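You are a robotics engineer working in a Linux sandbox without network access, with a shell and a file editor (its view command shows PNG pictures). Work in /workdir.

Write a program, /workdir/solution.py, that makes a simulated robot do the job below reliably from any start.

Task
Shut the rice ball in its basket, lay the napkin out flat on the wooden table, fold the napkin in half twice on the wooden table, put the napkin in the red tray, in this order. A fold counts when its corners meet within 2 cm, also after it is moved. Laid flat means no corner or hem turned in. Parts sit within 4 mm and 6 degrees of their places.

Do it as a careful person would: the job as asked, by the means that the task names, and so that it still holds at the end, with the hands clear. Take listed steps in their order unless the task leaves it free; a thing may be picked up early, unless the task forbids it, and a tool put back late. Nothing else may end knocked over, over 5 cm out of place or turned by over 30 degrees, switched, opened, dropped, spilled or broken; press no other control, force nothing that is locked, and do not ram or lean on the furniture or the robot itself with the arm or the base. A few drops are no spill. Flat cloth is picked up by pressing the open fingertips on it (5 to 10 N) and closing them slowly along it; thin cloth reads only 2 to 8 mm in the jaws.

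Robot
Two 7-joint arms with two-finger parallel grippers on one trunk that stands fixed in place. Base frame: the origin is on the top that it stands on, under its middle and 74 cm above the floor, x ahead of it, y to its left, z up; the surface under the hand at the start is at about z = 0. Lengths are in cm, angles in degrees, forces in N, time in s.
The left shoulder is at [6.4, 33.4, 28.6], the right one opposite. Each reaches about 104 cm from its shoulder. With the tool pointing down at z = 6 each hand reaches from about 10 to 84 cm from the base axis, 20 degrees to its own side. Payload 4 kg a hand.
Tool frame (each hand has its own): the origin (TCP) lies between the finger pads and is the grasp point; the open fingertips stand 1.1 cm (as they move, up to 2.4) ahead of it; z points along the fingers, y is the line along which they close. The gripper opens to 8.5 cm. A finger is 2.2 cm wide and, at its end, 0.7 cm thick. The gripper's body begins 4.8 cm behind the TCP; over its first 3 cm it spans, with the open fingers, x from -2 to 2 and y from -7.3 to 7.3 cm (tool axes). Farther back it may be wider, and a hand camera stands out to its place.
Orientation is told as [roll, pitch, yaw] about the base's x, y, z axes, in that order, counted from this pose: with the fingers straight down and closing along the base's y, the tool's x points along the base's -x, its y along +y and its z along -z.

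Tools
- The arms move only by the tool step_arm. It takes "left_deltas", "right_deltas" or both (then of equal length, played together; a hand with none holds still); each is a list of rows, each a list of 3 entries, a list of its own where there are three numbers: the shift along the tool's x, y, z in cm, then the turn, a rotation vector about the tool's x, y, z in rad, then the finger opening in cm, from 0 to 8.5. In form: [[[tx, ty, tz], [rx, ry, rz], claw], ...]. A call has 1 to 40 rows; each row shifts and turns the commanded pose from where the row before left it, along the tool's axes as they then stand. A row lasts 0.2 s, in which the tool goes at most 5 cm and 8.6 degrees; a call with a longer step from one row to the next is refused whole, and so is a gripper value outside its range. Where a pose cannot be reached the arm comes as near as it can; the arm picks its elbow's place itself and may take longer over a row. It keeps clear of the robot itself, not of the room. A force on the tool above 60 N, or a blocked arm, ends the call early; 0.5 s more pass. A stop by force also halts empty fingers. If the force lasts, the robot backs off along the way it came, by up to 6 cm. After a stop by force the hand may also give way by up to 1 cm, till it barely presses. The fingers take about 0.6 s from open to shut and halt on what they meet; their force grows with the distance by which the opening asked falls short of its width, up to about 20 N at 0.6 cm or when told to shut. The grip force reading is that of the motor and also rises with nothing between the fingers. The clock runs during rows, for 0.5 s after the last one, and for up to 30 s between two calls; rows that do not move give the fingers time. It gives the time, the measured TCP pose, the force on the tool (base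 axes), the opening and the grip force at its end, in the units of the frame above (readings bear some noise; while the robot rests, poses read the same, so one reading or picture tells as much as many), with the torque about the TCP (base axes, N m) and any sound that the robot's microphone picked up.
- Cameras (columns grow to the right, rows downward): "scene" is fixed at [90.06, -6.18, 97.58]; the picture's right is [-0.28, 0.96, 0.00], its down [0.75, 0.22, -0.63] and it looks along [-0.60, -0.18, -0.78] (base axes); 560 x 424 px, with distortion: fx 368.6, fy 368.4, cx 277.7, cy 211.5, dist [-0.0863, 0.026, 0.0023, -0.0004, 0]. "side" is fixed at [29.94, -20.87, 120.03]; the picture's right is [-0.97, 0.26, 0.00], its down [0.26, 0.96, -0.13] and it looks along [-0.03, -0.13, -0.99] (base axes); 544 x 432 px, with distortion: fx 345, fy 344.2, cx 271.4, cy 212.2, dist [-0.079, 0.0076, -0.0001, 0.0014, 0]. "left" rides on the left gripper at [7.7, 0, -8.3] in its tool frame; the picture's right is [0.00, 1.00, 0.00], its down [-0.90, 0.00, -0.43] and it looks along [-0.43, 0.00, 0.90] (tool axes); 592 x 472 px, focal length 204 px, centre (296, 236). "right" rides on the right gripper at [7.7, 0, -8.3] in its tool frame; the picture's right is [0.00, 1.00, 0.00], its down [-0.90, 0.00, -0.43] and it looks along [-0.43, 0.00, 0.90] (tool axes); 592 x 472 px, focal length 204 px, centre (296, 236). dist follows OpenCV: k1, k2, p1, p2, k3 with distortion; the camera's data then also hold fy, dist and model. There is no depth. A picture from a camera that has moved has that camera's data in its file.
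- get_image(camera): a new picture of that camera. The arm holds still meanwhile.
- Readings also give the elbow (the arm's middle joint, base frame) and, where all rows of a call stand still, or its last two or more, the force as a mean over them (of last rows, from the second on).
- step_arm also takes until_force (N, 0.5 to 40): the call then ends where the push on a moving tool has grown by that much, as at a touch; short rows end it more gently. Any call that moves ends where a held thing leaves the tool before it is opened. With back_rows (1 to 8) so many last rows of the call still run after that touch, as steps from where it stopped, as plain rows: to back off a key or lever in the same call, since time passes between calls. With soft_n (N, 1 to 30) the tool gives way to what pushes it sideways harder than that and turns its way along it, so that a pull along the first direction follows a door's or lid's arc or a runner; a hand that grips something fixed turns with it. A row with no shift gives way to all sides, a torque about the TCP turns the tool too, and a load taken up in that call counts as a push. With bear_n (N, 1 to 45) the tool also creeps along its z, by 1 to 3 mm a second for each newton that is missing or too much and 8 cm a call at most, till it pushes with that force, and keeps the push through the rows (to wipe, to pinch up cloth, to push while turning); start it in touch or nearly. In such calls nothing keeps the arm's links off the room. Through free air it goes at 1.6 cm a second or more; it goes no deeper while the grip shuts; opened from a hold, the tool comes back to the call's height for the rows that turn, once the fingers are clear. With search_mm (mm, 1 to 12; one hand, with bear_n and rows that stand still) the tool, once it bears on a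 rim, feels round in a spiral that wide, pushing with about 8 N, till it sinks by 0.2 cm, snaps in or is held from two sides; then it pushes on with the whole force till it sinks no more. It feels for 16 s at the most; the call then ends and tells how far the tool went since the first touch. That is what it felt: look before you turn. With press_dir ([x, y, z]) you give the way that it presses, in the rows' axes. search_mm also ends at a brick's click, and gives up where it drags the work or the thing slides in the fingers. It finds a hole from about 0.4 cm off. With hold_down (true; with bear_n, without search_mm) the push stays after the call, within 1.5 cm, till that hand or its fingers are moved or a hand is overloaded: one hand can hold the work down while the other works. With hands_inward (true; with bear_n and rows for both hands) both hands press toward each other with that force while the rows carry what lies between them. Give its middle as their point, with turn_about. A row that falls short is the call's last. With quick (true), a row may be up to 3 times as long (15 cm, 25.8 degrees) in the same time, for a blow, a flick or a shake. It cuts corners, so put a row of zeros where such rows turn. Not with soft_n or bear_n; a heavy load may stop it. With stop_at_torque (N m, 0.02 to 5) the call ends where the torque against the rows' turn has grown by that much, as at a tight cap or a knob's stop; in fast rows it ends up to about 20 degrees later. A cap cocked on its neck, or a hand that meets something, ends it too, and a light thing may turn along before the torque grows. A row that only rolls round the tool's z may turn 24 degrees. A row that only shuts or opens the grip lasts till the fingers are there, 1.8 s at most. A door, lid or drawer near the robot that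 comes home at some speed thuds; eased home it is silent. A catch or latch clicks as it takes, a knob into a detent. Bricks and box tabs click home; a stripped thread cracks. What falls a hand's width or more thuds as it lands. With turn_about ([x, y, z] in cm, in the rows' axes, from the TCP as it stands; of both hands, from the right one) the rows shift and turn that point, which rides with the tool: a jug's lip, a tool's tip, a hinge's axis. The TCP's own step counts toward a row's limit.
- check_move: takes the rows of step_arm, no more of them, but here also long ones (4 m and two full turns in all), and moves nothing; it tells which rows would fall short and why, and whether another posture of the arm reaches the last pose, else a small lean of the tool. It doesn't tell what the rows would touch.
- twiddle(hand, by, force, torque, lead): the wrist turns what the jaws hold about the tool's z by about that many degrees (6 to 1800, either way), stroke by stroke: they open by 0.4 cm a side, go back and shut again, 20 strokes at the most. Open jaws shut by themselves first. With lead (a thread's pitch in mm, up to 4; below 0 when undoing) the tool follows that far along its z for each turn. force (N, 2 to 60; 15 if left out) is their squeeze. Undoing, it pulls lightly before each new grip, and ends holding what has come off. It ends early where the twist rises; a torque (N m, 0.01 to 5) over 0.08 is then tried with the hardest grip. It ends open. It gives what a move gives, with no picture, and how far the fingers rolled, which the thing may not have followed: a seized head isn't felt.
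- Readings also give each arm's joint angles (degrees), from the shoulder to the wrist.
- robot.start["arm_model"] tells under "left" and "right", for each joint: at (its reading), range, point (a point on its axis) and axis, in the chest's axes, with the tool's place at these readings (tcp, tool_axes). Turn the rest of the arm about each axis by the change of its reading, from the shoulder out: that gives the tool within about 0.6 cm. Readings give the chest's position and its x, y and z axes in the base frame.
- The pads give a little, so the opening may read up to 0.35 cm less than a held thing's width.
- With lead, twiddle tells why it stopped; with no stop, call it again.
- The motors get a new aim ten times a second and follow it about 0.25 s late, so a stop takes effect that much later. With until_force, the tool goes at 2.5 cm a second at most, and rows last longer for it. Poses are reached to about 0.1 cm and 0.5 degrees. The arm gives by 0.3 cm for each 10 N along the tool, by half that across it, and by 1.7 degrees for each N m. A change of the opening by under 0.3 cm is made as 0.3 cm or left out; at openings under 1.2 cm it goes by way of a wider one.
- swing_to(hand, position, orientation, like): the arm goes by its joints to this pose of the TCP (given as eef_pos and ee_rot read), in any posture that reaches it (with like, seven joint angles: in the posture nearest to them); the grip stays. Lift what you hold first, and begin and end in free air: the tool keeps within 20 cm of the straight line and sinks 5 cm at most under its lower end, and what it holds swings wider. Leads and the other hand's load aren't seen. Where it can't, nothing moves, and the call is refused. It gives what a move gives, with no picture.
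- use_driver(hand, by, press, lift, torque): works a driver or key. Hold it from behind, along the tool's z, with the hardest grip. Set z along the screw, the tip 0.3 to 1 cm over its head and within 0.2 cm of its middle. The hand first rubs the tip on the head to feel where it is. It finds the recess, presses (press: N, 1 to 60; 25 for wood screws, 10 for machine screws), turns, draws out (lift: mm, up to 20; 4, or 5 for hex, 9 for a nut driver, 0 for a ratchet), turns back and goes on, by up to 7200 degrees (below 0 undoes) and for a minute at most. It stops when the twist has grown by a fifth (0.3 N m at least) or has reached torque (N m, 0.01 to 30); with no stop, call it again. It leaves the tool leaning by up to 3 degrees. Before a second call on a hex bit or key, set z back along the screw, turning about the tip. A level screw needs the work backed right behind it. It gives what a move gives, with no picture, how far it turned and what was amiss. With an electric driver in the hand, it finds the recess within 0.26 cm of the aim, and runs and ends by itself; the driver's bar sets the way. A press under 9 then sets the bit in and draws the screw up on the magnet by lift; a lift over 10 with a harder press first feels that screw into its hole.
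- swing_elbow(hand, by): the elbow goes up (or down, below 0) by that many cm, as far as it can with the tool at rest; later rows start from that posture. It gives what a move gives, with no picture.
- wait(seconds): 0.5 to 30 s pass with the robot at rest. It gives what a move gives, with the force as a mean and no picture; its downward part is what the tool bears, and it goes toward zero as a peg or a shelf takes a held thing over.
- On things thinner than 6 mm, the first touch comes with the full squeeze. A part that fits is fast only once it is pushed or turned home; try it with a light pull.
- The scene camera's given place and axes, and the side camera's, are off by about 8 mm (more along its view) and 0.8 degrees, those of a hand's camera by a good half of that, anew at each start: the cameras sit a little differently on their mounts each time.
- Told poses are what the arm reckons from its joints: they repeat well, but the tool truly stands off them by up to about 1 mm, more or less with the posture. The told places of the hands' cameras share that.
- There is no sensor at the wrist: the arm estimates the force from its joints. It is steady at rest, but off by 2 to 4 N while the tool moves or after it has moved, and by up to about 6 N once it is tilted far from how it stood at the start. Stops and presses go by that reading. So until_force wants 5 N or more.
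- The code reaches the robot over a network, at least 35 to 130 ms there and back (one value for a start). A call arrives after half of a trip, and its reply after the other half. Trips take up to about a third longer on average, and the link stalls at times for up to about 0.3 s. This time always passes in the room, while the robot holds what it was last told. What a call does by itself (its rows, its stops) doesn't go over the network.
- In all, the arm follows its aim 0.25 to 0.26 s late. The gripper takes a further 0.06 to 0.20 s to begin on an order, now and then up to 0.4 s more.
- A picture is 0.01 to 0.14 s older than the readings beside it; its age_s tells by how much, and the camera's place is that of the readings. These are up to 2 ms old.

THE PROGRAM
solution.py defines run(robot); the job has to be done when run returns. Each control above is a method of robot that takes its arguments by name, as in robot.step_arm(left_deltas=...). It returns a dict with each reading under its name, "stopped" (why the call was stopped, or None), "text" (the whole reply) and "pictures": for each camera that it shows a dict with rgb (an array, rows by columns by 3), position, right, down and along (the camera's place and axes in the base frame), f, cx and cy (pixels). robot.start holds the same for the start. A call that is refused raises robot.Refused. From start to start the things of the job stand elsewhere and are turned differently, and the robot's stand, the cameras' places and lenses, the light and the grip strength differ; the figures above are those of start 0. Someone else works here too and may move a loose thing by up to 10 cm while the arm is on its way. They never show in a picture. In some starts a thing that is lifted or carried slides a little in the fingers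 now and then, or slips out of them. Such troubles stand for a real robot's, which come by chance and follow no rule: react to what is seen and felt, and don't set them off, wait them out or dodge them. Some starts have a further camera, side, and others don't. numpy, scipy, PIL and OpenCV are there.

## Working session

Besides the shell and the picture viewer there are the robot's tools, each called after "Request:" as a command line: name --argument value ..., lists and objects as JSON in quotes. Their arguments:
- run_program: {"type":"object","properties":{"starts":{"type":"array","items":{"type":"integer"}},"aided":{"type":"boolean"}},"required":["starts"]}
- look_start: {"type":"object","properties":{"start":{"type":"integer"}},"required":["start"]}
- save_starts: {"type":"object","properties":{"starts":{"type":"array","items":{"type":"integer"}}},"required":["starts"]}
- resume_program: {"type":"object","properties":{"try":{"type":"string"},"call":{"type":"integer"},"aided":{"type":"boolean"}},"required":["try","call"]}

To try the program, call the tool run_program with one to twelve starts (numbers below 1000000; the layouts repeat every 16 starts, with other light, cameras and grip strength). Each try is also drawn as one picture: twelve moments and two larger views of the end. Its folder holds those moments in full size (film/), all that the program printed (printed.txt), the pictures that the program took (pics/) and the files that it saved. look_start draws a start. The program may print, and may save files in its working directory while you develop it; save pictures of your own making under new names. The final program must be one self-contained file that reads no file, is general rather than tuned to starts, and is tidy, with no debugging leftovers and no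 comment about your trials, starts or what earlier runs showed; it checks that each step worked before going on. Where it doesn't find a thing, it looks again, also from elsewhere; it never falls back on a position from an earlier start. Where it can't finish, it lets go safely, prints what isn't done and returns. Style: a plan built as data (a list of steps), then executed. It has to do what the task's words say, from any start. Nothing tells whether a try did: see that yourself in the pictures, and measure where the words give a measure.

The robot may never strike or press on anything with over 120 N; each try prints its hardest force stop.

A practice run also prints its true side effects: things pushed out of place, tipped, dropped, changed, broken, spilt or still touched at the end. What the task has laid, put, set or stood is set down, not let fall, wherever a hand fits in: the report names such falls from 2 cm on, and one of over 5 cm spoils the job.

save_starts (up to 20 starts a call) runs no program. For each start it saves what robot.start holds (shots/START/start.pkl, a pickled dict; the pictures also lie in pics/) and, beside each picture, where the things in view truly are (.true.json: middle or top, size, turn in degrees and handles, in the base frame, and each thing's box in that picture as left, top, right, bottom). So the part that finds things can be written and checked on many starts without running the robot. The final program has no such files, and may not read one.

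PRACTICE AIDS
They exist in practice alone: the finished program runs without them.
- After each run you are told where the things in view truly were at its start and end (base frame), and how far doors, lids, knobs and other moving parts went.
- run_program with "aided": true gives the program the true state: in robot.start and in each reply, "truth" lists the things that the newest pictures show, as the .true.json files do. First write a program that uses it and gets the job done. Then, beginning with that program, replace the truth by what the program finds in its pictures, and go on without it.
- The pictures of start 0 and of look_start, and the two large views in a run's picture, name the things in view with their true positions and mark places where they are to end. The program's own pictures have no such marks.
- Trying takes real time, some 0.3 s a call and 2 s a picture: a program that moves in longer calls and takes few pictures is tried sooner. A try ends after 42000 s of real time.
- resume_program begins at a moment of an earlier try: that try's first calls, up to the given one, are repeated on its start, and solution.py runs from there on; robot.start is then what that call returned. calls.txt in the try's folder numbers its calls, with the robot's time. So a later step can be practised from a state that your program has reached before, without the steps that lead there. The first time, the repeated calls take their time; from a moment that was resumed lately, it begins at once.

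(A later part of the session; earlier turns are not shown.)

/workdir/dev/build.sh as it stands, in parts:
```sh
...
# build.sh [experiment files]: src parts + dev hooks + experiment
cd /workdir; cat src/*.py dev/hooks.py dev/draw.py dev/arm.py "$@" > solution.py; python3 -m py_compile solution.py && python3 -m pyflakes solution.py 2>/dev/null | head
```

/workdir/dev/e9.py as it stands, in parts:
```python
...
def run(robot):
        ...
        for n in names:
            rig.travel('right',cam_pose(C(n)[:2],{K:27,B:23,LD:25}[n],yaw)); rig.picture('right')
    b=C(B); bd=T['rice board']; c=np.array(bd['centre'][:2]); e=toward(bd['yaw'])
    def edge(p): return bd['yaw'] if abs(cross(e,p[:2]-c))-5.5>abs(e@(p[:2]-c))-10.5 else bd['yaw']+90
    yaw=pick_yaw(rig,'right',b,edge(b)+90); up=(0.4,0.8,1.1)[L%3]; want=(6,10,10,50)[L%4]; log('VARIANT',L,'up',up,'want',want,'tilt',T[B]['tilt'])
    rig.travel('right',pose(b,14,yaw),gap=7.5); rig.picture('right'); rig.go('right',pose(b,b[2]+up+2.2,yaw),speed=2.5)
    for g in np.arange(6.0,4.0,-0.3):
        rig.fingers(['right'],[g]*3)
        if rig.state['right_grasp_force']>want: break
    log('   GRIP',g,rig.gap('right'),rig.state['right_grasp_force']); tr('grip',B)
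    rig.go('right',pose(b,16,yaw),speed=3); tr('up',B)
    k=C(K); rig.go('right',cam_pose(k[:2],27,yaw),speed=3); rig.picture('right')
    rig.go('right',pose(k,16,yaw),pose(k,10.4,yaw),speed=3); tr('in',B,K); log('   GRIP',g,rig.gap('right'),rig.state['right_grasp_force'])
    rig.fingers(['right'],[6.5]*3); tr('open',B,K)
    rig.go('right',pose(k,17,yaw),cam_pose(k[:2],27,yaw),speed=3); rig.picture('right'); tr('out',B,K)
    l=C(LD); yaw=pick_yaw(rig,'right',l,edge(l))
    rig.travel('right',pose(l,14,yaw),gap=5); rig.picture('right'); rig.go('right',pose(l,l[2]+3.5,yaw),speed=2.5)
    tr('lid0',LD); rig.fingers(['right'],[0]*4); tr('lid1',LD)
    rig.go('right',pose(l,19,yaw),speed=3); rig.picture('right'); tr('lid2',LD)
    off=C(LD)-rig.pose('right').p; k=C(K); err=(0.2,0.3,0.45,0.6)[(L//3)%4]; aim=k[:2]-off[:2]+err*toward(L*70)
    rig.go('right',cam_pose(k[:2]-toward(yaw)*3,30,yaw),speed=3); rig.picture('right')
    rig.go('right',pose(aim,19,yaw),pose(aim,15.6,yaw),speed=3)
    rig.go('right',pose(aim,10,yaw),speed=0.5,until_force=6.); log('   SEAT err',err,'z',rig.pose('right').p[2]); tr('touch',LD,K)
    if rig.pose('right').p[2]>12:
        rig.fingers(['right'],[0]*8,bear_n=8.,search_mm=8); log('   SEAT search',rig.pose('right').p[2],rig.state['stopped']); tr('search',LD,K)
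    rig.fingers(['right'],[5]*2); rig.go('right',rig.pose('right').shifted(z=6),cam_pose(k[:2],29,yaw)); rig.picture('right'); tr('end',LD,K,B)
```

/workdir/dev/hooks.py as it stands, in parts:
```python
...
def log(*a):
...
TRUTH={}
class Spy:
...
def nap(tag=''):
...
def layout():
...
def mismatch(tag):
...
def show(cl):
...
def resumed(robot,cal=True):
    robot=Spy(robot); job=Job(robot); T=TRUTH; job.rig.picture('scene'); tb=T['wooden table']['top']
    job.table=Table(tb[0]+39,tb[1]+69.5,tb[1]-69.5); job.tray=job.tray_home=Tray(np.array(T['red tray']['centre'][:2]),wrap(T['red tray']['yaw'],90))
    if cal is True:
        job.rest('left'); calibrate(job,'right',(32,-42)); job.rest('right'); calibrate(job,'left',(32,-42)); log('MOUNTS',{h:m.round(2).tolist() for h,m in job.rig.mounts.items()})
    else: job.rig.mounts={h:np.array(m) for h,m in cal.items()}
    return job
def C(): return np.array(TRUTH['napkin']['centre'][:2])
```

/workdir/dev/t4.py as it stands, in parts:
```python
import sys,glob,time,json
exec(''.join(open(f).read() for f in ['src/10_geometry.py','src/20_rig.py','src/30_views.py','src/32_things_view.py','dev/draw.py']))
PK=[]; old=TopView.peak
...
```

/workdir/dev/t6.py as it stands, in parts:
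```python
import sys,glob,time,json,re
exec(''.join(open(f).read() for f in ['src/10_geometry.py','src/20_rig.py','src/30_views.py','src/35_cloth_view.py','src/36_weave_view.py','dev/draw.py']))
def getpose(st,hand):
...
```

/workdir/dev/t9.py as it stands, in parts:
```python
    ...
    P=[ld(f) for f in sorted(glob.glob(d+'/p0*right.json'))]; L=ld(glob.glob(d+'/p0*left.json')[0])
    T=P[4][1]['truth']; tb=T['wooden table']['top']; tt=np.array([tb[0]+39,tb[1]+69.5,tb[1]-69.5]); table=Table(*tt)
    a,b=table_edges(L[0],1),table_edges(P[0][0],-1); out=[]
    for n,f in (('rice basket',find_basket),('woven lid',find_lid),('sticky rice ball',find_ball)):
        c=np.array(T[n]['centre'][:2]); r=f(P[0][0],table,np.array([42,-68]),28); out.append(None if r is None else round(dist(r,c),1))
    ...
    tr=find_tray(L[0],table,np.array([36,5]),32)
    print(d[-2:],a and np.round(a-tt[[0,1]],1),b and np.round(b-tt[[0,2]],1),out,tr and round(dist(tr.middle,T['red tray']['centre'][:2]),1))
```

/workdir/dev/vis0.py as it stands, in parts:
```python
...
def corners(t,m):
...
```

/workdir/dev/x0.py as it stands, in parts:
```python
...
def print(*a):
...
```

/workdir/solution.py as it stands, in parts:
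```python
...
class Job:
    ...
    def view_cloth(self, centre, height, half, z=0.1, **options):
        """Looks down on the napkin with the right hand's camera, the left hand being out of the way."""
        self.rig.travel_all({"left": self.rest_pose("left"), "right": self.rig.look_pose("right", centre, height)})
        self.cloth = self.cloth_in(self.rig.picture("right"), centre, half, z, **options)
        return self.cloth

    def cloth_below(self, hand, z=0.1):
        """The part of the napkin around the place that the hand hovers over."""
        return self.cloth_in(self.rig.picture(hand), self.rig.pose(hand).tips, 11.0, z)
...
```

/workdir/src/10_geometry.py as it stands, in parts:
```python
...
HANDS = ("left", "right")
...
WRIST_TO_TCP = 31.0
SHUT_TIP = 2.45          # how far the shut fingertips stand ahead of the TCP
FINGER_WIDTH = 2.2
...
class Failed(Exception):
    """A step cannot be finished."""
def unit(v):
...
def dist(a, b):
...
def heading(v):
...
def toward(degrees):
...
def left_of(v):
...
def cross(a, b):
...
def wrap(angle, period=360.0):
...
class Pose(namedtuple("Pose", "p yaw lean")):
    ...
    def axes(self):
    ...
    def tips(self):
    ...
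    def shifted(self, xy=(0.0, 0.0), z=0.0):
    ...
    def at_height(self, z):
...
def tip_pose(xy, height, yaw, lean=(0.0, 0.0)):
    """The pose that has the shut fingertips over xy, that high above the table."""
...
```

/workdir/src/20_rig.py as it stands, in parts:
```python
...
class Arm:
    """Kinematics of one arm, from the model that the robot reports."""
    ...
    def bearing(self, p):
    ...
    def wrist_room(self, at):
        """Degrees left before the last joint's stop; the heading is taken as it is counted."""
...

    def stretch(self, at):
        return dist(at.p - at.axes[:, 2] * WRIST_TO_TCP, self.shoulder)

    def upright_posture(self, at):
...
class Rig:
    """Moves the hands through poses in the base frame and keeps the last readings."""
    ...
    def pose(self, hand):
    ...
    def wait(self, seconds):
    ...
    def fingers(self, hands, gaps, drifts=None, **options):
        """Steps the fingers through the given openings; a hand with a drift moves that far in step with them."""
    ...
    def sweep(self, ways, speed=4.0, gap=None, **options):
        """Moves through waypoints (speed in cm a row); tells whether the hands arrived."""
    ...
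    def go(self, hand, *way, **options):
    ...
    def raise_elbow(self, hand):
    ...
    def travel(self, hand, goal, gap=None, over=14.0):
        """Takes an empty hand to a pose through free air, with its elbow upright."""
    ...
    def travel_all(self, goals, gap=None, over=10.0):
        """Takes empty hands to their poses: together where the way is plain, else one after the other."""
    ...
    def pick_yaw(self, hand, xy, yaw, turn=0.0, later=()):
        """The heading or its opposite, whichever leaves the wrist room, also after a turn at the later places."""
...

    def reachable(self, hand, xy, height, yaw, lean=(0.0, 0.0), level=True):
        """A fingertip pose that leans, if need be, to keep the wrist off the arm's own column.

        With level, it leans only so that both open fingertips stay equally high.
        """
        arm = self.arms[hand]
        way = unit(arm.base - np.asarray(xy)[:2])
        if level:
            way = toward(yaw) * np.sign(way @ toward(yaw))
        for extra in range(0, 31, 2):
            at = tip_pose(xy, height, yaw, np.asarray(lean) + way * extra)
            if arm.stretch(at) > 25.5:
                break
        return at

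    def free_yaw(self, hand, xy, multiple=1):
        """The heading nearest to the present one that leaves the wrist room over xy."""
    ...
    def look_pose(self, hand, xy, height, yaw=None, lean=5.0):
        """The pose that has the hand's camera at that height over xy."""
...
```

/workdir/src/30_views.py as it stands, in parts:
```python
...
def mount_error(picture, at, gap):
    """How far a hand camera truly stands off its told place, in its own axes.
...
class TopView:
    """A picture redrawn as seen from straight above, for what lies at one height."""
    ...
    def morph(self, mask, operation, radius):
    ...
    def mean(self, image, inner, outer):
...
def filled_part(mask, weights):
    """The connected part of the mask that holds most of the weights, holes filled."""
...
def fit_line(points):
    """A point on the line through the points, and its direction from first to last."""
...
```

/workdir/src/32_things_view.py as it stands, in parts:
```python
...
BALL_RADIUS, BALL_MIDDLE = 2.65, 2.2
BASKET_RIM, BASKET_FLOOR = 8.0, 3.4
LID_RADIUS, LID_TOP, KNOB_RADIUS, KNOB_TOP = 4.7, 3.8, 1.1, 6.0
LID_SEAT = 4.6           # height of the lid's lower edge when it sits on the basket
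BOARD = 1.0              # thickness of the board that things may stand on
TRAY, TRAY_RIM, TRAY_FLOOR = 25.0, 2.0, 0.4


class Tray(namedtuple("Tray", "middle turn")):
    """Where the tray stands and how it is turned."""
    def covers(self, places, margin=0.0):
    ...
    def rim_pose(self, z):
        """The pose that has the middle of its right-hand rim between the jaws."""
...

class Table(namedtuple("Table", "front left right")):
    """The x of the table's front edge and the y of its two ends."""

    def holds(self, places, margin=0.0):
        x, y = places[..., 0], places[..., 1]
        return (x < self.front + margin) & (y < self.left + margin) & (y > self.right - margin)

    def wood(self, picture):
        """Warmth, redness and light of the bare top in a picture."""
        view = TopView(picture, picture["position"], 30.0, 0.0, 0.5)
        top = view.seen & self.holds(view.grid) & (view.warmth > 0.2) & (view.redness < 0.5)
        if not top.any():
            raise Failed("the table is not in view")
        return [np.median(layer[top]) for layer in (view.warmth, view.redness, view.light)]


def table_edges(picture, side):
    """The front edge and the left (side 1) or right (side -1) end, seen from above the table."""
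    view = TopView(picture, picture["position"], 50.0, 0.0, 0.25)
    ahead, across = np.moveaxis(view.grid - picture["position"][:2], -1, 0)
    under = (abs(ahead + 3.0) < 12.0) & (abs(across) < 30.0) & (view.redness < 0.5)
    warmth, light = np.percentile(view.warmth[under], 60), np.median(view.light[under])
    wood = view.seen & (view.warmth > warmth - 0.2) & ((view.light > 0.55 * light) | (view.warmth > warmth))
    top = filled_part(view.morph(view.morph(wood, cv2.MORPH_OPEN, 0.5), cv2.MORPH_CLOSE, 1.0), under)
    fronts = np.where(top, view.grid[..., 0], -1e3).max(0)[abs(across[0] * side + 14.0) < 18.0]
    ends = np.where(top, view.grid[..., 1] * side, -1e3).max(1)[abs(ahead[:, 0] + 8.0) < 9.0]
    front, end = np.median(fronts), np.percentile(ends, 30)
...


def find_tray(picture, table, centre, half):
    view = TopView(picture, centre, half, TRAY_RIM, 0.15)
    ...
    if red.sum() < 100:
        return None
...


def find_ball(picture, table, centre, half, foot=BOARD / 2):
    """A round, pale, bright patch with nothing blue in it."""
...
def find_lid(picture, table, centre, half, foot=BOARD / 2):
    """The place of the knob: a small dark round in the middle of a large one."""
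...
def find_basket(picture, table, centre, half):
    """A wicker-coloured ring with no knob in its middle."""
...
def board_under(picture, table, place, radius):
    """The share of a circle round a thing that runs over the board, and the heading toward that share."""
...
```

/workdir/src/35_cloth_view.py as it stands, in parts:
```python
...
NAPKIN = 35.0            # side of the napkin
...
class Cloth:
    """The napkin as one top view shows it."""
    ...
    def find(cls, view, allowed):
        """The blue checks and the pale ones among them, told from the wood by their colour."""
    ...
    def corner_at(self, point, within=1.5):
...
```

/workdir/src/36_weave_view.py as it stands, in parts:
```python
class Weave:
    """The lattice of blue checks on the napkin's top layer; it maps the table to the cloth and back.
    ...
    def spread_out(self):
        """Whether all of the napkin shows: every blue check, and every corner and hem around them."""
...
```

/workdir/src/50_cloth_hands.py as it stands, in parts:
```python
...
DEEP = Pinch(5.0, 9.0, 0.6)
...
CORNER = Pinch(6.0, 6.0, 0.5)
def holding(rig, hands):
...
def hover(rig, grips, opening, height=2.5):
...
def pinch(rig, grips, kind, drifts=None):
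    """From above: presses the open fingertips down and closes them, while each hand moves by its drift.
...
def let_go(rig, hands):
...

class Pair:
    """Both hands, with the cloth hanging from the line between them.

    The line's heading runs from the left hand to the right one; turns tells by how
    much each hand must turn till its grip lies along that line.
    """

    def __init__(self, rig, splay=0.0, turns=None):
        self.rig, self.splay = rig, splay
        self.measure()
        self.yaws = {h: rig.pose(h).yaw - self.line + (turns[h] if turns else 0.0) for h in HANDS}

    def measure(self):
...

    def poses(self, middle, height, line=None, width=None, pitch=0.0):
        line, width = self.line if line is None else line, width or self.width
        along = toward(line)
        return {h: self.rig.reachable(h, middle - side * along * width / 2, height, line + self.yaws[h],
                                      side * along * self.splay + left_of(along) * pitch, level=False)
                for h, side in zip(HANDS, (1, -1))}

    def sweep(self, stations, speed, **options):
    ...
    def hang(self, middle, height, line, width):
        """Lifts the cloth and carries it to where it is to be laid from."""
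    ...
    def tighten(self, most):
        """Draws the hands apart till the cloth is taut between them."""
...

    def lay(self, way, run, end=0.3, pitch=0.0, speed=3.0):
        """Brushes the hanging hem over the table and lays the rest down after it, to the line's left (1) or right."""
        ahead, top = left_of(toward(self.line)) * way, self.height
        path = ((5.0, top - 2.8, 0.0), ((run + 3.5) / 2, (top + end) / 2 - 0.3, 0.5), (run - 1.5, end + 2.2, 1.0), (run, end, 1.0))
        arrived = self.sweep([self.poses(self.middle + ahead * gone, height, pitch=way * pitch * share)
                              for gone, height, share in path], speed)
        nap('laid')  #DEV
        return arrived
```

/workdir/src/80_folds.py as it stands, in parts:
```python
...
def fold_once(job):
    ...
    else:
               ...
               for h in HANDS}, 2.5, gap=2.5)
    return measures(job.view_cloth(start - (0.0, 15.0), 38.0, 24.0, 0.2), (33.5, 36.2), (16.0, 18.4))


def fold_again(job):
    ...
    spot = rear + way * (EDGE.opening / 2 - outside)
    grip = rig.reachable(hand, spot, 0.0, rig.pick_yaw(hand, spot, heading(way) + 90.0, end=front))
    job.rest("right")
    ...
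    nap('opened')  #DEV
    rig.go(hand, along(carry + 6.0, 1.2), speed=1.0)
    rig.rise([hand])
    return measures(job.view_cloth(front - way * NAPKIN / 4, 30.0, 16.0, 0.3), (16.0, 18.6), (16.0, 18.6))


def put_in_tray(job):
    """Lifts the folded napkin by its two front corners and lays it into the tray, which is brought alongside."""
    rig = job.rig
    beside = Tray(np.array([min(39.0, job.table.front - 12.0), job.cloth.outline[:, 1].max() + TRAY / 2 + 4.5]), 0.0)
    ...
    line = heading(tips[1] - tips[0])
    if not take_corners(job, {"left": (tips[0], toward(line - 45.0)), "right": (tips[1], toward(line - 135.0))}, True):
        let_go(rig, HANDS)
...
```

```bash
cd /workdir
python3 - <<'E'
def sub(f,a,b):
    s=open(f).read(); assert s.count(a)==1,(f,a,s.count(a)); open(f,'w').write(s.replace(a,b))
sub('src/20_rig.py','''    def stretch(self, at):
        return dist(at.p - at.axes[:, 2] * WRIST_TO_TCP, self.shoulder)
''','''    def cramped(self, at):
        """Whether the wrist is too near the shoulder, or the elbow swings out toward the wall on the left."""
        out = at.p - at.axes[:, 2] * WRIST_TO_TCP - self.shoulder
        far, upper, fore = np.linalg.norm(out), dist(*self.points[[1, 3]]), dist(*self.points[[3, 5]])
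        rise = np.arcsin(out[2] / far) + np.arccos(np.clip((upper ** 2 + far ** 2 - fore ** 2) / (2 * upper * far), -1, 1))
        elbow = self.base + unit(out[:2]) * upper * np.cos(rise)
        return far < 25.5 or elbow[1] > abs(self.base[1]) + 1.5
''')
sub('src/20_rig.py','if arm.stretch(at) > 25.5:','if not arm.cramped(at):')
sub('src/32_things_view.py','''class Table(namedtuple("Table", "front left right")):
    """The x of the table's front edge and the y of its two ends."""

''','''class Table(namedtuple("Table", "front left")):
    """The x of the table's front edge and the y of its left end."""

    @property
    def right(self):
        return self.left - TABLE_LENGTH

''')
sub('src/32_things_view.py','TRAY, TRAY_RIM, TRAY_FLOOR = 25.0, 2.0, 0.4\n','TRAY, TRAY_RIM, TRAY_FLOOR = 25.0, 2.0, 0.4\nTABLE_LENGTH = 139.0\n')
s=open('src/32_things_view.py').read()
a,b=s.index('def table_edges'),s.index('def find_tray')
s=s[:a]+'''def find_table(picture):
    """The table's edges, seen from above its front left part."""
    view = TopView(picture, picture["position"], 50.0, 0.0, 0.25)
    ahead, across = np.moveaxis(view.grid - picture["position"][:2], -1, 0)
    under = (abs(ahead + 3.0) < 12.0) & (abs(across) < 30.0) & (view.redness < 0.5)
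    warmth, light = np.percentile(view.warmth[under], 60), np.median(view.light[under])
    wood = view.seen & (view.warmth > warmth - 0.2) & (view.light > 0.55 * light)
    top = filled_part(view.morph(view.morph(wood, cv2.MORPH_OPEN, 0.5), cv2.MORPH_CLOSE, 1.0), under)
    fronts = np.where(top, view.grid[..., 0], -1e3).max(0)[abs(across[0] + 4.0) < 20.0]
    ends = np.where(top, view.grid[..., 1], -1e3).max(1)[abs(ahead[:, 0] + 2.0) < 9.0]
    edges = np.array([np.median(fronts), np.median(ends)])
    steady = min(np.mean(abs(fronts - edges[0]) < 1.0), np.mean(abs(ends - edges[1]) < 1.0)) > 0.5
    return Table(*(edges - 0.6)) if steady and abs(edges - picture["position"][:2]).max() < 42.0 else None


'''+s[b:]
open('src/32_things_view.py','w').write(s)

sub('src/50_cloth_hands.py','''    The line's heading runs from the left hand to the right one; turns tells by how
    much each hand must turn till its grip lies along that line.
    """

    def __init__(self, rig, splay=0.0, turns=None):
        self.rig, self.splay = rig, splay
        self.measure()
        self.yaws = {h: rig.pose(h).yaw - self.line + (turns[h] if turns else 0.0) for h in HANDS}
''','''    The line's heading runs from the left hand to the right one. A hand keeps its angle
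    to that line, unless it is given the angle that it is to take.
    """

    def __init__(self, rig, **angles):
        self.rig = rig
        self.measure()
        self.yaws = {h: rig.pose(h).yaw - self.line for h in HANDS}
        for hand, angle in angles.items():
            self.yaws[hand] += wrap(angle - self.yaws[hand], 180.0)
''')
sub('src/50_cloth_hands.py','''    def poses(self, middle, height, line=None, width=None, pitch=0.0):
        line, width = self.line if line is None else line, width or self.width
        along = toward(line)
        return {h: self.rig.reachable(h, middle - side * along * width / 2, height, line + self.yaws[h],
                                      side * along * self.splay + left_of(along) * pitch, level=False)
                for h, side in zip(HANDS, (1, -1))}
''','''    def poses(self, middle, height, line=None, width=None):
        line, width = self.line if line is None else line, width or self.width
        return {h: self.rig.reachable(h, middle - side * toward(line) * width / 2, height, line + self.yaws[h], level=False)
                for h, side in zip(HANDS, (1, -1))}
''')
sub('src/50_cloth_hands.py','''    def lay(self, way, run, end=0.3, pitch=0.0, speed=3.0):''','''    def lay(self, way, run, end=0.3, speed=3.0):''')
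sub('src/50_cloth_hands.py','''        path = ((5.0, top - 2.8, 0.0), ((run + 3.5) / 2, (top + end) / 2 - 0.3, 0.5), (run - 1.5, end + 2.2, 1.0), (run, end, 1.0))
        arrived = self.sweep([self.poses(self.middle + ahead * gone, height, pitch=way * pitch * share)
                              for gone, height, share in path], speed)
''','''        path = ((5.0, top - 2.8), ((run + 3.5) / 2, (top + end) / 2 - 0.3), (run - 1.5, end + 2.2), (run, end))
        arrived = self.sweep([self.poses(self.middle + ahead * gone, height) for gone, height in path], speed)
''')
sub('src/20_rig.py','''    def reachable(self, hand, xy, height, yaw, lean=(0.0, 0.0), level=True):''','''    def reachable(self, hand, xy, height, yaw, level=True):''')
sub('src/20_rig.py','''        for extra in range(0, 31, 2):
            at = tip_pose(xy, height, yaw, np.asarray(lean) + way * extra)''','''        for lean in range(0, 31, 2):
            at = tip_pose(xy, height, yaw, way * lean)''')
sub('dev/hooks.py',"Table(tb[0]+39,tb[1]+69.5,tb[1]-69.5)","Table(tb[0]+39,tb[1]+69.5)")
E
cat > src/60_job.py <<'E'


# ---------------------------------------------------------------- looking about

class Job:
    """The robot, and what it has found out about the things on the table."""

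    def __init__(self, robot):
        self.rig = Rig(robot)
        self.table = self.tray = self.tray_home = self.cloth = None
        self.places = {}
        self.layings = 0

    def picture_over(self, hand, xy, height, yaw=None, lean=5.0):
        self.rig.travel(hand, self.rig.look_pose(hand, xy, height, yaw, lean))
        return self.rig.picture(hand)

    def rest_pose(self, hand):
        """A place at the hand's own side, out of the other's way and view."""
        xy = (37.0, 27.0 if hand == "left" else -36.0)
        return pose(xy, 24.0, self.rig.free_yaw(hand, xy))

    def rest(self, hand):
        if dist(self.rig.pose(hand).p, self.rest_pose(hand).p) > 2.0:
            self.rig.travel(hand, self.rest_pose(hand))

    def lookouts(self):
        """Spots from above which, taken together, the right hand's camera sees the table; the nearest first."""
        front, right = self.table.front, self.table.right
        spots = [(front - 13.0, right + 26.0), (front - 38.0, right + 18.0), (front - 20.0, right + 55.0),
                 (front - 20.0, right + 88.0)]
        return sorted(np.array(spots), key=lambda spot: dist(spot, self.rig.pose("right").p[:2]))

    def cloth_in(self, picture, centre, half, z=0.1, beside_tray=True):
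        view = TopView(picture, centre, half, z)
        allowed = self.table.holds(view.grid, 1.0)
        for arm in self.rig.arms.values():
            allowed &= np.linalg.norm(view.grid - arm.base, axis=-1) > 7.0
        if beside_tray:
            allowed &= ~self.tray.covers(view.grid, 0.7)
        cloth = Cloth.find(view, allowed)
        show(cloth)  #DEV
        return cloth

    def view_cloth(self, centre, height, half, z=0.1, **options):
        """Looks down on the napkin with the right hand's camera, the left hand being out of the way."""
        rig = self.rig
        above = rig.look_pose("right", centre, height, rig.free_yaw("right", centre, 90))
        rig.travel_all({"left": self.rest_pose("left"), "right": above})
        self.cloth = self.cloth_in(rig.picture("right"), centre, half, z, **options)
        return self.cloth

    def cloth_below(self, hand, z=0.1):
        """The part of the napkin around the place that the hand hovers over."""
        return self.cloth_in(self.rig.picture(hand), self.rig.pose(hand).tips, 11.0, z)

    @property
    def work_place(self):
        """The middle of the clear part of the table, where the napkin is laid out."""
        return np.array([self.table.front - 20.0, min(-3.0, self.table.left - TRAY - 24.0)])


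def calibrate(rig, hand):
    """Finds how the hand's camera sits on its mount, from two pictures that agree."""
    found, spot = [], rig.arms[hand].base + (26.0, -8.0)
    for shift, z in ((0.0, 13.0), (3.0, 15.0), (0.0, 18.0), (6.0, 17.0), (3.0, 22.0)):
        rig.travel(hand, pose(spot + (shift, 0.0), z, 90.0), gap=8.5)
        error = mount_error(rig.picture(hand), rig.pose(hand), rig.gap(hand))
        log('   CAL', hand, None if error is None else np.round(error * 10))  #DEV
        if error is not None:
            agreeing = [e for e in found if dist(e, error) < 0.15]
            if agreeing:
                rig.mounts[hand] += (agreeing[0] + error) / 2
                return
            found.append(error)
    if found:
        rig.mounts[hand] += np.median(found, axis=0)


def look_about(job):
    """Calibrates both hand cameras and finds the table's edges and the tray."""
    for hand in HANDS:
        calibrate(job.rig, hand)
    for spot, height in (((40.0, 18.0), 46.0), ((44.0, 20.0), 38.0), ((40.0, 8.0), 50.0), ((46.0, 14.0), 42.0)):
        picture = job.picture_over("left", spot, height, 180.0)
        job.table = job.table or find_table(picture)
        job.tray = job.table and find_tray(picture, job.table, spot, 40.0)
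        log('   TABLE', job.table and np.array(job.table) - TRUTH.get('wooden table', {}).get('top', [0, 0])[:2] - [39, 69.5])  #DEV
        if job.tray:
            return True
    return False


# ---------------------------------------------------------------- the tray

def look_at_tray(job):
    last = job.tray.middle
    for shift, height in (((2.0, -6.0), 38.0), ((4.0, -10.0), 46.0), ((4.0, -20.0), 46.0), ((10.0, -2.0), 46.0)):
        spot = np.maximum(np.minimum(last + shift, (50.0, job.table.left - 20.0)), (36.0, -12.0))
        tray = find_tray(job.picture_over("left", spot, height, 180.0), job.table, last, 32.0)
        log('   TRAY', tray and tray.middle, tray and tray.turn, TRUTH.get('red tray', {}).get('centre'), TRUTH.get('red tray', {}).get('yaw'))  #DEV
        if tray:
            job.tray = tray
            return tray
    raise Failed("the tray is not to be seen")


def slide_tray(job, goal, within):
    """Takes the tray by its rim and slides it along the table, till it is seen to stand at the goal."""
    rig = job.rig
    if rig.pose("right").p[1] > -34.0:
        job.rest("right")
    for attempt in range(5):
        tray = look_at_tray(job)
        turn = wrap(goal.turn - tray.turn, 90.0)
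        if dist(tray.middle, goal.middle) < within and abs(turn) < 4.0:
            return True
        if attempt < 4 and rig.travel("left", tray.rim_pose(6.5), gap=3.2, over=10.0):
            if rig.go("left", tray.rim_pose(3.4), speed=2.5, until_force=12.0):
                rig.fingers(["left"], [0.0, 0.0])
                if rig.gap("left") > 0.15:
                    job.tray_home = job.tray_home or tray
                    rig.go("left", Tray(goal.middle, tray.turn + turn).rim_pose(3.4), speed=3.0)
                    job.tray = goal
                rig.fingers(["left"], [2.5])
            rig.rise(["left"])
    return False


def make_room(job):
    """Slides the tray to the table's left end."""
    return slide_tray(job, Tray(np.array([job.table.front - 18.0, job.table.left - TRAY / 2 - 2.0]), 0.0), 1.5)


def return_tray(job):
    return job.tray_home is None or slide_tray(job, job.tray_home, 1.5)
E
cat > src/65_basket.py <<'E'


# ---------------------------------------------------------------- the rice ball, the basket and its lid

BALL_GRIP = 4.6          # height of the TCP over the foot of a ball that it holds
KNOB_GRIP = 6.6          # and over the lower edge of the lid
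SEEN_FROM = {"rice ball": 24.0, "lid": 26.0, "basket": 27.0}


def find_thing(name, picture, table, centre, half):
    if name == "basket":
        return find_basket(picture, table, centre, half)
    if name == "rice ball":
        return find_ball(picture, table, centre, half)
    for foot in (BOARD / 2, LID_SEAT, BASKET_RIM):
        place = find_lid(picture, table, centre, half, foot)
        if place is not None:
            return place
    return None


def locate(job, name):
    """Where a thing stands, and a picture from straight above it; it is sought all over if need be."""
    for lookout in [None] + job.lookouts():
        if lookout is not None:
            picture = job.picture_over("right", lookout, 44.0)
            seen = {thing: find_thing(thing, picture, job.table, lookout, 28.0) for thing in SEEN_FROM}
            job.places.update({thing: place for thing, place in seen.items() if place is not None})
        place = job.places.pop(name, None)
        for _ in range(3):
            if place is None:
                break
            picture = job.picture_over("right", place, SEEN_FROM[name], lean=0.0)
            guess, place = place, find_thing(name, picture, job.table, place, 13.0)
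            log('   SEEN', name, None if place is None else (place - truth_of(name)) * 10)  #DEV
            if place is not None and dist(place, guess) < 1.5:
                job.places[name] = place
                return place, picture
    raise Failed("the %s is not to be seen" % name)


def grip_yaw(job, name, wanted):
    """A heading for taking a thing: the open jaws clear of the others, and as wanted if it can be."""
    arm, now, place = job.rig.arms["right"], job.rig.pose("right").yaw, job.places[name]
    others = [p for thing, p in job.places.items() if dist(p, place) > 5.0]

    def worth(yaw):
        jaws = place + np.outer(np.linspace(-7.3, 7.3, 9), toward(yaw + 90.0))
        room = min([0.0] + [np.linalg.norm(jaws - other, axis=1).min() - 7.0 for other in others])
        wrist = min([30.0] + [arm.wrist_room(pose(p, 5.0, yaw)) for p in (place, job.places.get("basket", place))])
        askew = 0.0 if wanted is None else abs(wrap(yaw - wanted, 180.0))
        return 50.0 * room + 10.0 * wrist - askew - 0.05 * abs(yaw - now)

    return max(np.arange(-90.0, 400.0, 5.0), key=worth)


def reach_for(job, name, grip, opening):
    """Lowers the open jaws round a thing, if it is still there; tells whether they got there without a touch."""
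    rig = job.rig
    rig.travel("right", grip.at_height(15.0), gap=opening)
    seen = find_thing(name, rig.picture("right"), job.table, grip.p[:2], 6.0)
    if seen is None or dist(seen, grip.p[:2]) > 1.3:
        return None
    rig.go("right", grip, speed=2.5, until_force=7.0)
    return not rig.state["stopped"]


def squeeze_ball(rig):
    """Closes the jaws in small steps till they just hold the soft ball."""
    for gap in np.arange(2 * BALL_RADIUS, 2 * BALL_RADIUS - 1.0, -0.15):
        rig.fingers(["right"], [gap + 0.45, gap, gap])
        if rig.state["right_grasp_force"] > 6.5:
            rig.wait(0.5)
            if rig.state["right_grasp_force"] > 6.0:
                return True
    return False


def set_down(rig, hand):
    """Lowers what the hand holds till it stands on something, and lets go."""
    rig.go(hand, rig.pose(hand).at_height(SHUT_TIP + 1.0), speed=2.5, until_force=6.0)
    rig.fingers([hand], [min(8.5, rig.gap(hand) + 0.6)] * 2)
    rig.rise([hand], 12.0)


def ball_in_basket(job):
    basket, picture = locate(job, "basket")
    ball = find_ball(picture, job.table, basket, 7.0, BASKET_FLOOR)
    return ball is not None and dist(ball, basket) < 1.8


def put_ball_in_basket(job):
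    rig = job.rig
    if "basket" not in job.places:
        locate(job, "basket")
    ball, picture = locate(job, "rice ball")
    share, board = board_under(picture, job.table, ball, BALL_RADIUS + 0.85)
    foot = BOARD * np.clip((share - 0.24) / 0.25, 0.0, 1.0)
    grip = pose(ball, foot + BALL_GRIP, grip_yaw(job, "rice ball", board if 0.15 < share < 0.6 else None))
    log('   BALL share', share, 'foot', float(foot), TRUTH.get('sticky rice ball', {}).get('centre'), TRUTH.get('sticky rice ball', {}).get('tilt'))  #DEV
    if not (reach_for(job, "rice ball", grip, 7.5) and squeeze_ball(rig)):
        rig.go("right", grip.at_height(15.0), gap=7.5)
        return False
    log('   GRIP', rig.asked['right'], rig.gap('right'), rig.state['right_grasp_force'])  #DEV
    rig.go("right", grip.at_height(15.5), speed=3.0)
    for _ in range(3):
        if rig.state["right_grasp_force"] < 2.5:
            break
        over = pose(locate(job, "basket")[0], 15.5, rig.pose("right").yaw)
        rig.go("right", over, speed=3.0)
        if rig.state["right_grasp_force"] < 2.5:
            break
        # The fingers' links come to rest on the rim before the ball reaches the basket's floor.
        rig.go("right", over.at_height(BASKET_RIM + 0.7), speed=0.5, until_force=5.0)
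        depth = BASKET_RIM + BALL_GRIP - rig.pose("right").p[2]
        log('   IN z', rig.pose('right').p[2], rig.state['stopped'], rig.state['right_grasp_force'])  #DEV
        if rig.state["stopped"] and depth > 1.5:
            rig.go("right", rig.pose("right").shifted(z=0.25))
            rig.fingers(["right"], [rig.gap("right") + 0.5] * 2)
            rig.go("right", over, speed=2.0)
            break
        rig.go("right", over, speed=3.0)
    else:
        rig.go("right", grip.at_height(15.5), speed=3.0)
        set_down(rig, "right")
    rig.fingers(["right"], [7.5])
    return ball_in_basket(job)


def holds_lid(rig):
    return abs(rig.gap("right") - 2 * KNOB_RADIUS) < 0.4


def basket_is_shut(job):
    basket = job.places["basket"]
    picture = job.picture_over("right", basket, 29.0, lean=0.0)
    lid = find_lid(picture, job.table, basket, 8.0, LID_SEAT)
    log('   SHUT', None if lid is None else (lid - basket) * 10, TRUTH.get('woven lid', {}).get('centre'), TRUTH.get('woven lid', {}).get('tilt'))  #DEV
    return lid is not None and dist(lid, basket) < 1.2


def seat_lid(job):
    """Lowers the held lid onto the basket and feels it into place."""
    rig = job.rig
    over = pose(locate(job, "basket")[0], BASKET_RIM + KNOB_GRIP + 3.5, rig.pose("right").yaw)
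    rig.go("right", over, over.shifted(z=-2.2), speed=3.0)
    if not holds_lid(rig):
        return False
    seated = LID_SEAT + KNOB_GRIP
    rig.go("right", over.at_height(seated - 1.8), speed=0.5, until_force=6.0)
    touched = bool(rig.state["stopped"])
    log('   SEAT', rig.pose('right').p[2], rig.state['stopped'])  #DEV
    if touched and holds_lid(rig) and rig.pose("right").p[2] > seated + 0.3:
        rig.fingers(["right"], [0.0] * 8, bear_n=8.0, search_mm=8)
        log('   SEAT search', rig.pose('right').p[2], rig.state['stopped'])  #DEV
    if touched and rig.pose("right").p[2] < seated + 1.0:
        return True
    rig.go("right", over, speed=3.0)
    return False


def shut_basket(job):
    rig = job.rig
    lid, picture = locate(job, "lid")
    share, board = board_under(picture, job.table, lid, LID_RADIUS + 1.1)
    grip = pose(lid, KNOB_GRIP + 0.75 * BOARD * min(1.0, share / 0.12),
                grip_yaw(job, "lid", board + 90.0 if share > 0.03 else None))
    log('   LID share', share, TRUTH.get('woven lid', {}).get('centre'), TRUTH.get('woven lid', {}).get('tilt'))  #DEV
    clear = reach_for(job, "lid", grip, 5.0)
    if clear is None:
        return False
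    if not clear:
        rig.go("right", rig.pose("right").shifted(z=0.4))
    rig.fingers(["right"], [0.0] * 3)
    seated = False
    if holds_lid(rig):
        rig.go("right", grip.at_height(BASKET_RIM + KNOB_GRIP + 3.5), speed=3.0)
        seated = any(holds_lid(rig) and seat_lid(job) for _ in range(3))
    if holds_lid(rig) and not seated:
        rig.go("right", grip.at_height(rig.pose("right").p[2]), speed=3.0)
        set_down(rig, "right")
    rig.fingers(["right"], [5.0] * 2)
    rig.rise(["right"], 7.0)
    return seated and basket_is_shut(job)
E
cat > src/70_flatten.py <<'E'


# ---------------------------------------------------------------- laying the napkin out

CORNER_DEPTH = 1.3       # how far inside its tip a corner is taken
HEM_STEP = 9.0           # how far from a corner the crumpled napkin is taken by its hem


def find_napkin(job):
    """Looks at the napkin from straight above it; it is sought all over if need be."""
    for spot in ([job.cloth.middle] if job.cloth else []) + job.lookouts():
        for _ in range(3):
            spot = np.clip(spot, (12.0, job.table.right + 12.0), (job.table.front - 10.0, 5.0))
            cloth = job.view_cloth(spot, 43.0 if spot[1] > -45.0 else 36.0, 26.0)
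            if cloth is None:
                break
            if dist(cloth.middle, spot) < 7.0:
                return cloth
            spot = cloth.middle
        if cloth:
            return cloth
    raise Failed("the napkin is not to be seen")


def take_corners(job, corners, way, cameras_out=False):
    """Squeezes each corner, given by its tip and the way into the cloth, between the fingertips.

    That draws in the hem, so each hand gives way toward the other as it closes. The hands
    are set so that they can go on to lay the cloth forward (way 1) or backward.
    """
    rig, grips = job.rig, {}
    for hand, (tip, inward) in corners.items():
        spot, yaw, side = tip + inward * CORNER_DEPTH, heading(inward), 1 if hand == "left" else -1
        if not cameras_out:
            path = [job.work_place + (ahead, side * NAPKIN / 2) for ahead in (-22.0, 22.0)]
            yaw = rig.pick_yaw(hand, spot, yaw, wrap(-side * (90.0 + 45.0 * way) - yaw), path)
        grips[hand] = rig.reachable(hand, spot, 0.0, yaw)
    hover(rig, grips, CORNER.opening, 10.0)
    for hand, (tip, _) in corners.items():
        cloth = job.cloth_below(hand)
        corner = cloth and cloth.corner_at(tip)
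        log('   CORNER', hand, tip, corner and (corner.tip - tip) * 10)  #DEV
        if corner:
            grips[hand] = grips[hand].shifted(corner.tip - tip)
        elif cloth is None or np.linalg.norm(cloth.outline - tip, axis=1).min() > 2.0:
            return False
    left, right = ((grips.get(h) or rig.pose(h)).tips[:2] for h in HANDS)
    give = unit(right - left) * 0.75 * (CORNER_DEPTH + FINGER_WIDTH / 2)
    return pinch(rig, grips, CORNER, {"left": give, "right": -give})


def lay_curtain(job, way):
    """Lets the napkin hang from the hem between the hands and lays it down, forward (way 1) or backward."""
    pair, run = Pair(job.rig, left=-45.0 * way, right=45.0 * way), NAPKIN + 4.5
    end = job.work_place + (way * (NAPKIN / 2 - 1.0), 0.0)
    pair.hang(end - (way * run, 0.0), NAPKIN + 0.5, -90.0, min(pair.width, 28.0))
    pair.tighten(NAPKIN - 1.8)
    pair.lay(way, run)


def corner_grip(cloth, point):
    """The tip and the way into the cloth at a corner of the outline, true or not."""
    corner = cloth.corner_at(point)
    if corner:
        return corner.tip, unit(corner.u + corner.v)
    near = cloth.mask & (np.linalg.norm(cloth.view.grid - point, axis=-1) < 5.0)
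    return point, unit(cloth.view.grid[near].mean(0) - point)


def lift_by_hem(job):
    """Takes the napkin by a hem, a little way from its best corner; gives whether that hem is blue, or None."""
    rig, cloth = job.rig, job.cloth
    line, choices = cloth.outline, []
    for corner in cloth.corners:
        at = np.linalg.norm(line - corner.tip, axis=1).argmin()
        for sense, hem, blue in ((1, corner.u, corner.blue[0]), (-1, corner.v, corner.blue[1])):
            middle, along = fit_line(line[(at + sense * (int(10 * HEM_STEP) + np.arange(-25, 25))) % len(line)])
            straight = (middle - corner.tip) @ hem - 2 * abs(cross(hem, middle - corner.tip)) + 5 * along @ hem
            inward = left_of(along) * sense
            spot = middle + inward * 1.8
            free = spot[1] > job.table.right + 9.0 and min(dist(spot, arm.base) for arm in rig.arms.values()) > 16.0
            choices.append((100 * free + 60 * corner.match + straight, spot, inward, blue))
    if not choices:
        choices = [(0.0, cloth.middle, toward(90.0), 0)]
    _, spot, inward, blue = max(choices, key=lambda choice: choice[0])
    grip = rig.reachable("right", spot, 0.0, rig.pick_yaw("right", spot, heading(inward)))
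    log('   Q', spot, 'blue', blue)  #DEV
    hover(rig, {"right": grip}, DEEP.opening, 6.0)
    return blue if pinch(rig, {"right": grip}, DEEP) else None


def trail_napkin(job):
    """Lets the napkin hang from the right hand and trails it over the table; gives the middle of the trail."""
    rig, held = job.rig, job.rig.pose("right")
    arm, start = rig.arms["right"], job.work_place + (-3.0, 10.0)
    arc = [arm.base + 28.0 * toward(bearing) for bearing in np.arange(arm.bearing(held.p), 10.0, 35.0)]
    places = arc or [held.p[:2]]
    yaws = np.linspace(held.yaw, 180.0, len(places) + 1)
    rig.go("right", held.shifted(z=17.0), *[pose(p, 50.0, yaw) for p, yaw in zip(places, yaws)],
           tip_pose(start, 44.0, 180.0), speed=4.5)
    rig.raise_elbow("right")
    nap('hang')  #DEV
    rig.go("right", *[tip_pose(start - (0.0, gone), height, 180.0) for gone, height in ((6, 39), (35, 11), (43, 8))],
           speed=3.0)
    return start - (0.0, 10.0)


def untangle(job):
    """Opens a crumpled napkin.

    Hung from a hem near one corner, its lowest point is the opposite corner. Stretched
    between the two and laid down, it shows a third corner, next to the second one.
    """
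    rig = job.rig
    blue = lift_by_hem(job)
    if blue is None:
        return
    trail = trail_napkin(job)
    job.places["napkin"] = trail - (0.0, 12.0)
    cloth = job.cloth_in(job.picture_over("left", trail, 30.0, 90.0), trail, 22.0)
    if cloth is None or not holding(rig, ["right"]):
        return
    held = rig.pose("right").tips[:2]
    far = max(cloth.outline, key=lambda point: dist(point, held))
    corner = next((c for c in cloth.corners if dist(c.tip, held) > dist(far, held) - 5.0), None)
    way = 1
    if corner and corner.blue[0] != corner.blue[1]:
        hem, other = (corner.u, corner.v) if corner.blue[0] != blue else (corner.v, corner.u)
        way = 1 if hem[0] < other[0] else -1
    log('   A', corner and corner.match, corner and corner.blue, 'way', way)  #DEV
    if not take_corners(job, {"left": corner_grip(cloth, corner.tip if corner else far)}, -way):
        return
    pair, run = Pair(rig, left=0.0), 31.0
    pair.hang(job.work_place + (-way * run / 2, 0.0), 30.0, -90.0, min(pair.width, 36.0))
    pair.tighten(42.0)
    pair.lay(way, run, 1.5)
    let_go(rig, ["right"])
    job.places["napkin"] = job.work_place
    cloth = job.cloth_in(job.picture_over("right", job.work_place - (0.0, 7.0), 38.0), job.work_place, 26.0)
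    if cloth is None or not holding(rig, ["left"]):
        return
    held = rig.pose("left").tips[:2]
    free = [c for c in cloth.corners if 22.0 < dist(c.tip, held) < 37.0 and (held - c.tip)[0] * way > 12.0]
    log('   D', [(round(c.match, 2), c.blue) for c in free])  #DEV
    if free and take_corners(job, {"right": corner_grip(cloth, free[0].tip)}, -way):
        lay_curtain(job, -way)


def best_hem(job):
    """The side of the outline whose ends look most like true corners, by the hand that is to take each end."""
    cloth, choices = job.cloth, []
    quad = cloth.quad()
    matches = [corner.match if corner else 0.2 for corner in map(cloth.corner_at, quad)]
    for i in range(4):
        for left, right in ((i, i - 1), (i - 1, i)):
            length = dist(quad[left], quad[right])
            near = min(dist(quad[k], job.rig.arms[h].base) for h, k in zip(HANDS, (left, right)))
            lengthwise = abs(unit(quad[left] - quad[right])[0])
            if 22.0 < length < NAPKIN + 2.5 and quad[left][1] > quad[right][1] - 12.0 and near > 14.0:
                worth = 2 * min(matches[left], matches[right]) + matches[left] + matches[right]
                choices.append((worth + 0.05 * length - 0.3 * lengthwise + 0.005 * min(near, 30.0), left, right))
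    log('   HEMS', np.array(matches) * 10, quad, choices and max(choices))  #DEV
    return dict(zip(HANDS, quad[list(max(choices)[1:])])) if choices else None


def lay_again(job, ends):
    """Takes the napkin by the ends of a hem and lays it down anew, so that the rest is brushed out."""
    way = 1 if cross(ends["right"] - ends["left"], job.cloth.middle - ends["left"]) < 0 else -1
    if take_corners(job, {hand: corner_grip(job.cloth, end) for hand, end in ends.items()}, way):
        job.places["napkin"] = job.work_place
        lay_curtain(job, way)


def lies_flat(job):
    cloth = job.cloth
    log('   FLAT? area %.3f' % (cloth.area / NAPKIN ** 2), 'marks', len(Weave(cloth).marks), 'spread', Weave(cloth).spread_out(), 'off', cloth.middle - job.work_place, TRUTH.get('napkin', {}).get('lies_open'))  #DEV
    return cloth.area > 0.94 * NAPKIN ** 2 and dist(cloth.middle, job.work_place) < 6.0 and Weave(cloth).spread_out()


def lay_out(job):
    """One more attempt at opening the napkin, by the way that fits how it lies."""
    if job.cloth is None:
        find_napkin(job)
    job.layings += 1
    share = job.cloth.area / NAPKIN ** 2
    ends = best_hem(job) if share > (0.6 if job.layings % 3 else 0.8) else None
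    if ends:
        lay_again(job, ends)
    else:
        untangle(job)
    drop_cloth(job.rig)
    find_napkin(job)
    return lies_flat(job)
E
python3 - <<'E'
def sub(f,a,b):
    s=open(f).read(); assert s.count(a)==1,(f,a,s.count(a)); open(f,'w').write(s.replace(a,b))
sub('src/70_flatten.py','''    for spot in ([job.cloth.middle] if job.cloth else []) + job.lookouts():
''','''    for spot in [job.places["napkin"]] + job.lookouts() if "napkin" in job.places else job.lookouts():
''')
sub('src/60_job.py','''z, **options)
        return self.cloth
''','''z, **options)
        if self.cloth:
            self.places["napkin"] = self.cloth.middle
        return self.cloth
''')
sub('src/50_cloth_hands.py','''class Pair:''','''def drop_cloth(rig):
    """Lowers whatever cloth is in the jaws to the table, lets go of it and leaves both hands in free air."""
    hands = [h for h in HANDS if rig.asked[h] < 1.0]
    high = {h: [rig.reachable(h, rig.pose(h).tips, 1.5, rig.pose(h).yaw, level=False)] for h in hands
            if holding(rig, [h]) and rig.pose(h).tips[2] > 2.5}
    if high:
        rig.sweep(high, 2.5, until_force=8.0)
    if hands:
        let_go(rig, hands)


class Pair:''')
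sub('src/80_folds.py','''rig.pick_yaw(hand, spot, heading(way) + 90.0, end=front))''','''rig.pick_yaw(hand, spot, heading(way) + 90.0, later=[front]))''')
sub('src/80_folds.py','''toward(line - 135.0))}, True):''','''toward(line - 135.0))}, 1, True):''')
sub('src/80_folds.py','''job.view_cloth(start - (0.0, 15.0), 38.0, 24.0, 0.2)''','''job.view_cloth(start - (0.0, 15.0), 42.0, 24.0, 0.2)''')
sub('src/80_folds.py','''    rig.go(hand, along(carry + 6.0, 1.2), speed=1.0)
    rig.rise([hand])
''','''    rig.go(hand, along(carry + 6.0, 1.2), speed=1.0)
    nap('swept'); mismatch('swept')  #DEV
    aside = left_of(way) * (NAPKIN / 4 - 2.0)
    rig.go(hand, along(carry + 6.0, 5.0), *[along(carry + ahead, height).shifted(aside)
                                            for ahead, height in ((-4.0, 5.0), (-4.0, 1.2))], speed=3.0)
    rig.go(hand, along(carry + 6.0, 1.0).shifted(aside), speed=1.0)
    rig.rise([hand])
''')
sub('dev/hooks.py','def C():','''def truth_of(name): return np.array(TRUTH.get({'rice ball':'sticky rice ball','lid':'woven lid','basket':'rice basket'}[name],{}).get('centre',[0,0])[:2])
def C():''')
E
cat > src/90_plan.py <<'E'


# ---------------------------------------------------------------- the plan

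# A step's act tells whether it was seen to work. If not, the plan goes back to the step named
# as back, or tries the same one again, as long as tries are left.
Step = namedtuple("Step", "name act tries back", defaults=[None])

LAY_OUT = "lay the napkin out flat"
PLAN = [
    Step("find the table's edges and the tray", look_about, 2),
    Step("put the rice ball in the basket", put_ball_in_basket, 6),
    Step("put the lid on the basket", shut_basket, 6),
    Step("slide the tray aside", make_room, 2),
    Step(LAY_OUT, lay_out, 12),
    Step("fold the napkin in half", fold_once, 3, LAY_OUT),
    Step("fold the napkin in half again", fold_again, 3, LAY_OUT),
    Step("put the napkin in the tray", put_in_tray, 3),
    Step("slide the tray back", return_tray, 2),
]


def withdraw(job):
    """Sets down whatever is held, returns the tray and takes both hands clear."""
    rig = job.rig
    if rig.gap("right") > max(1.5, rig.asked["right"] + 0.05):
        set_down(rig, "right")
    drop_cloth(rig)
    return_tray(job)


def run(robot):
    robot = Spy(robot); log('LAYOUT', layout() if 'rice basket' in TRUTH else None)  #DEV
    job, names = Job(robot), [step.name for step in PLAN]
    left, index = [step.tries for step in PLAN], 0
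    try:
        while index < len(PLAN):
            step = PLAN[index]
            if not left[index]:
                raise Failed("no try is left")
            left[index] -= 1
            worked = step.act(job)
            log('STEP', step.act.__name__, worked, 't=%.0f' % job.rig.state['time_s'], 'call', robot.n); worked = verdict(job, step, worked)  #DEV
            index = index + 1 if worked else names.index(step.back or step.name)
        print("Done.")
    except (Failed, robot.Refused) as trouble:
        print("Not done (%s): %s." % (trouble, "; ".join(names[index:])))
        log('FAILED', trouble)  #DEV
        try:
            withdraw(job)
        except (Failed, robot.Refused) as trouble:
            print("The tray is not back in its place (%s)." % trouble)
    job.rig.travel_all({hand: job.rest_pose(hand) for hand in HANDS})
    log('END', 't=%.0f' % job.rig.state['time_s'], 'real', _time.time() - robot.t0)  #DEV
E
cat > dev/full.py <<'E'
def verdict(job,step,worked):
    if step.act is lay_out and not worked and job.layings>=5: raise Failed('dev: enough layings')
    if step.act is fold_again and job.cloth: return True
    return worked
E
dev/build.sh dev/full.py; sed -i 's/tt=np.array(\[tb\[0\]+39,tb\[1\]+69.5,tb\[1\]-69.5\]); table=Table(\*tt)/tt=np.array([tb[0]+39,tb[1]+69.5]); table=Table(*tt)/; s/a,b=table_edges(L\[0\],1),table_edges(P\[0\]\[0\],-1)/a,b=find_table(L[0]),None/; s/np.round(a-tt\[\[0,1\]\],1)/np.round(np.array(a)-tt,1)/' dev/t9.py; python3 dev/t9.py | cut -c1-30
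```

```text
16 [ 0.1 -0.1] None [0.2, 0.6,
17 [1.4 1. ] None [0.3, 0.1, 0
18 [1.4 0.5] None [0.3, 0.8, 0
19 [0.7 0.1] None [1.4, 1.1, 0
22 [ 0.6 -0.6] None [0.5, 0.5,
23 [-0.4 -0.1] None [0.2, 0.7,
24 [0.3 0.4] None [1.0, 0.5, 1
25 [0.5 0.1] None [1.0, 0.6, 0
26 [-0.1  0.9] None [0.7, 0.9,
27 [ 0.3 -0.4] None [0.3, 0.5,
28 [0.5 0.2] None [0.2, 0.6, 0
29 [-0.3 -0.7] None [0.4, 0.2,
```

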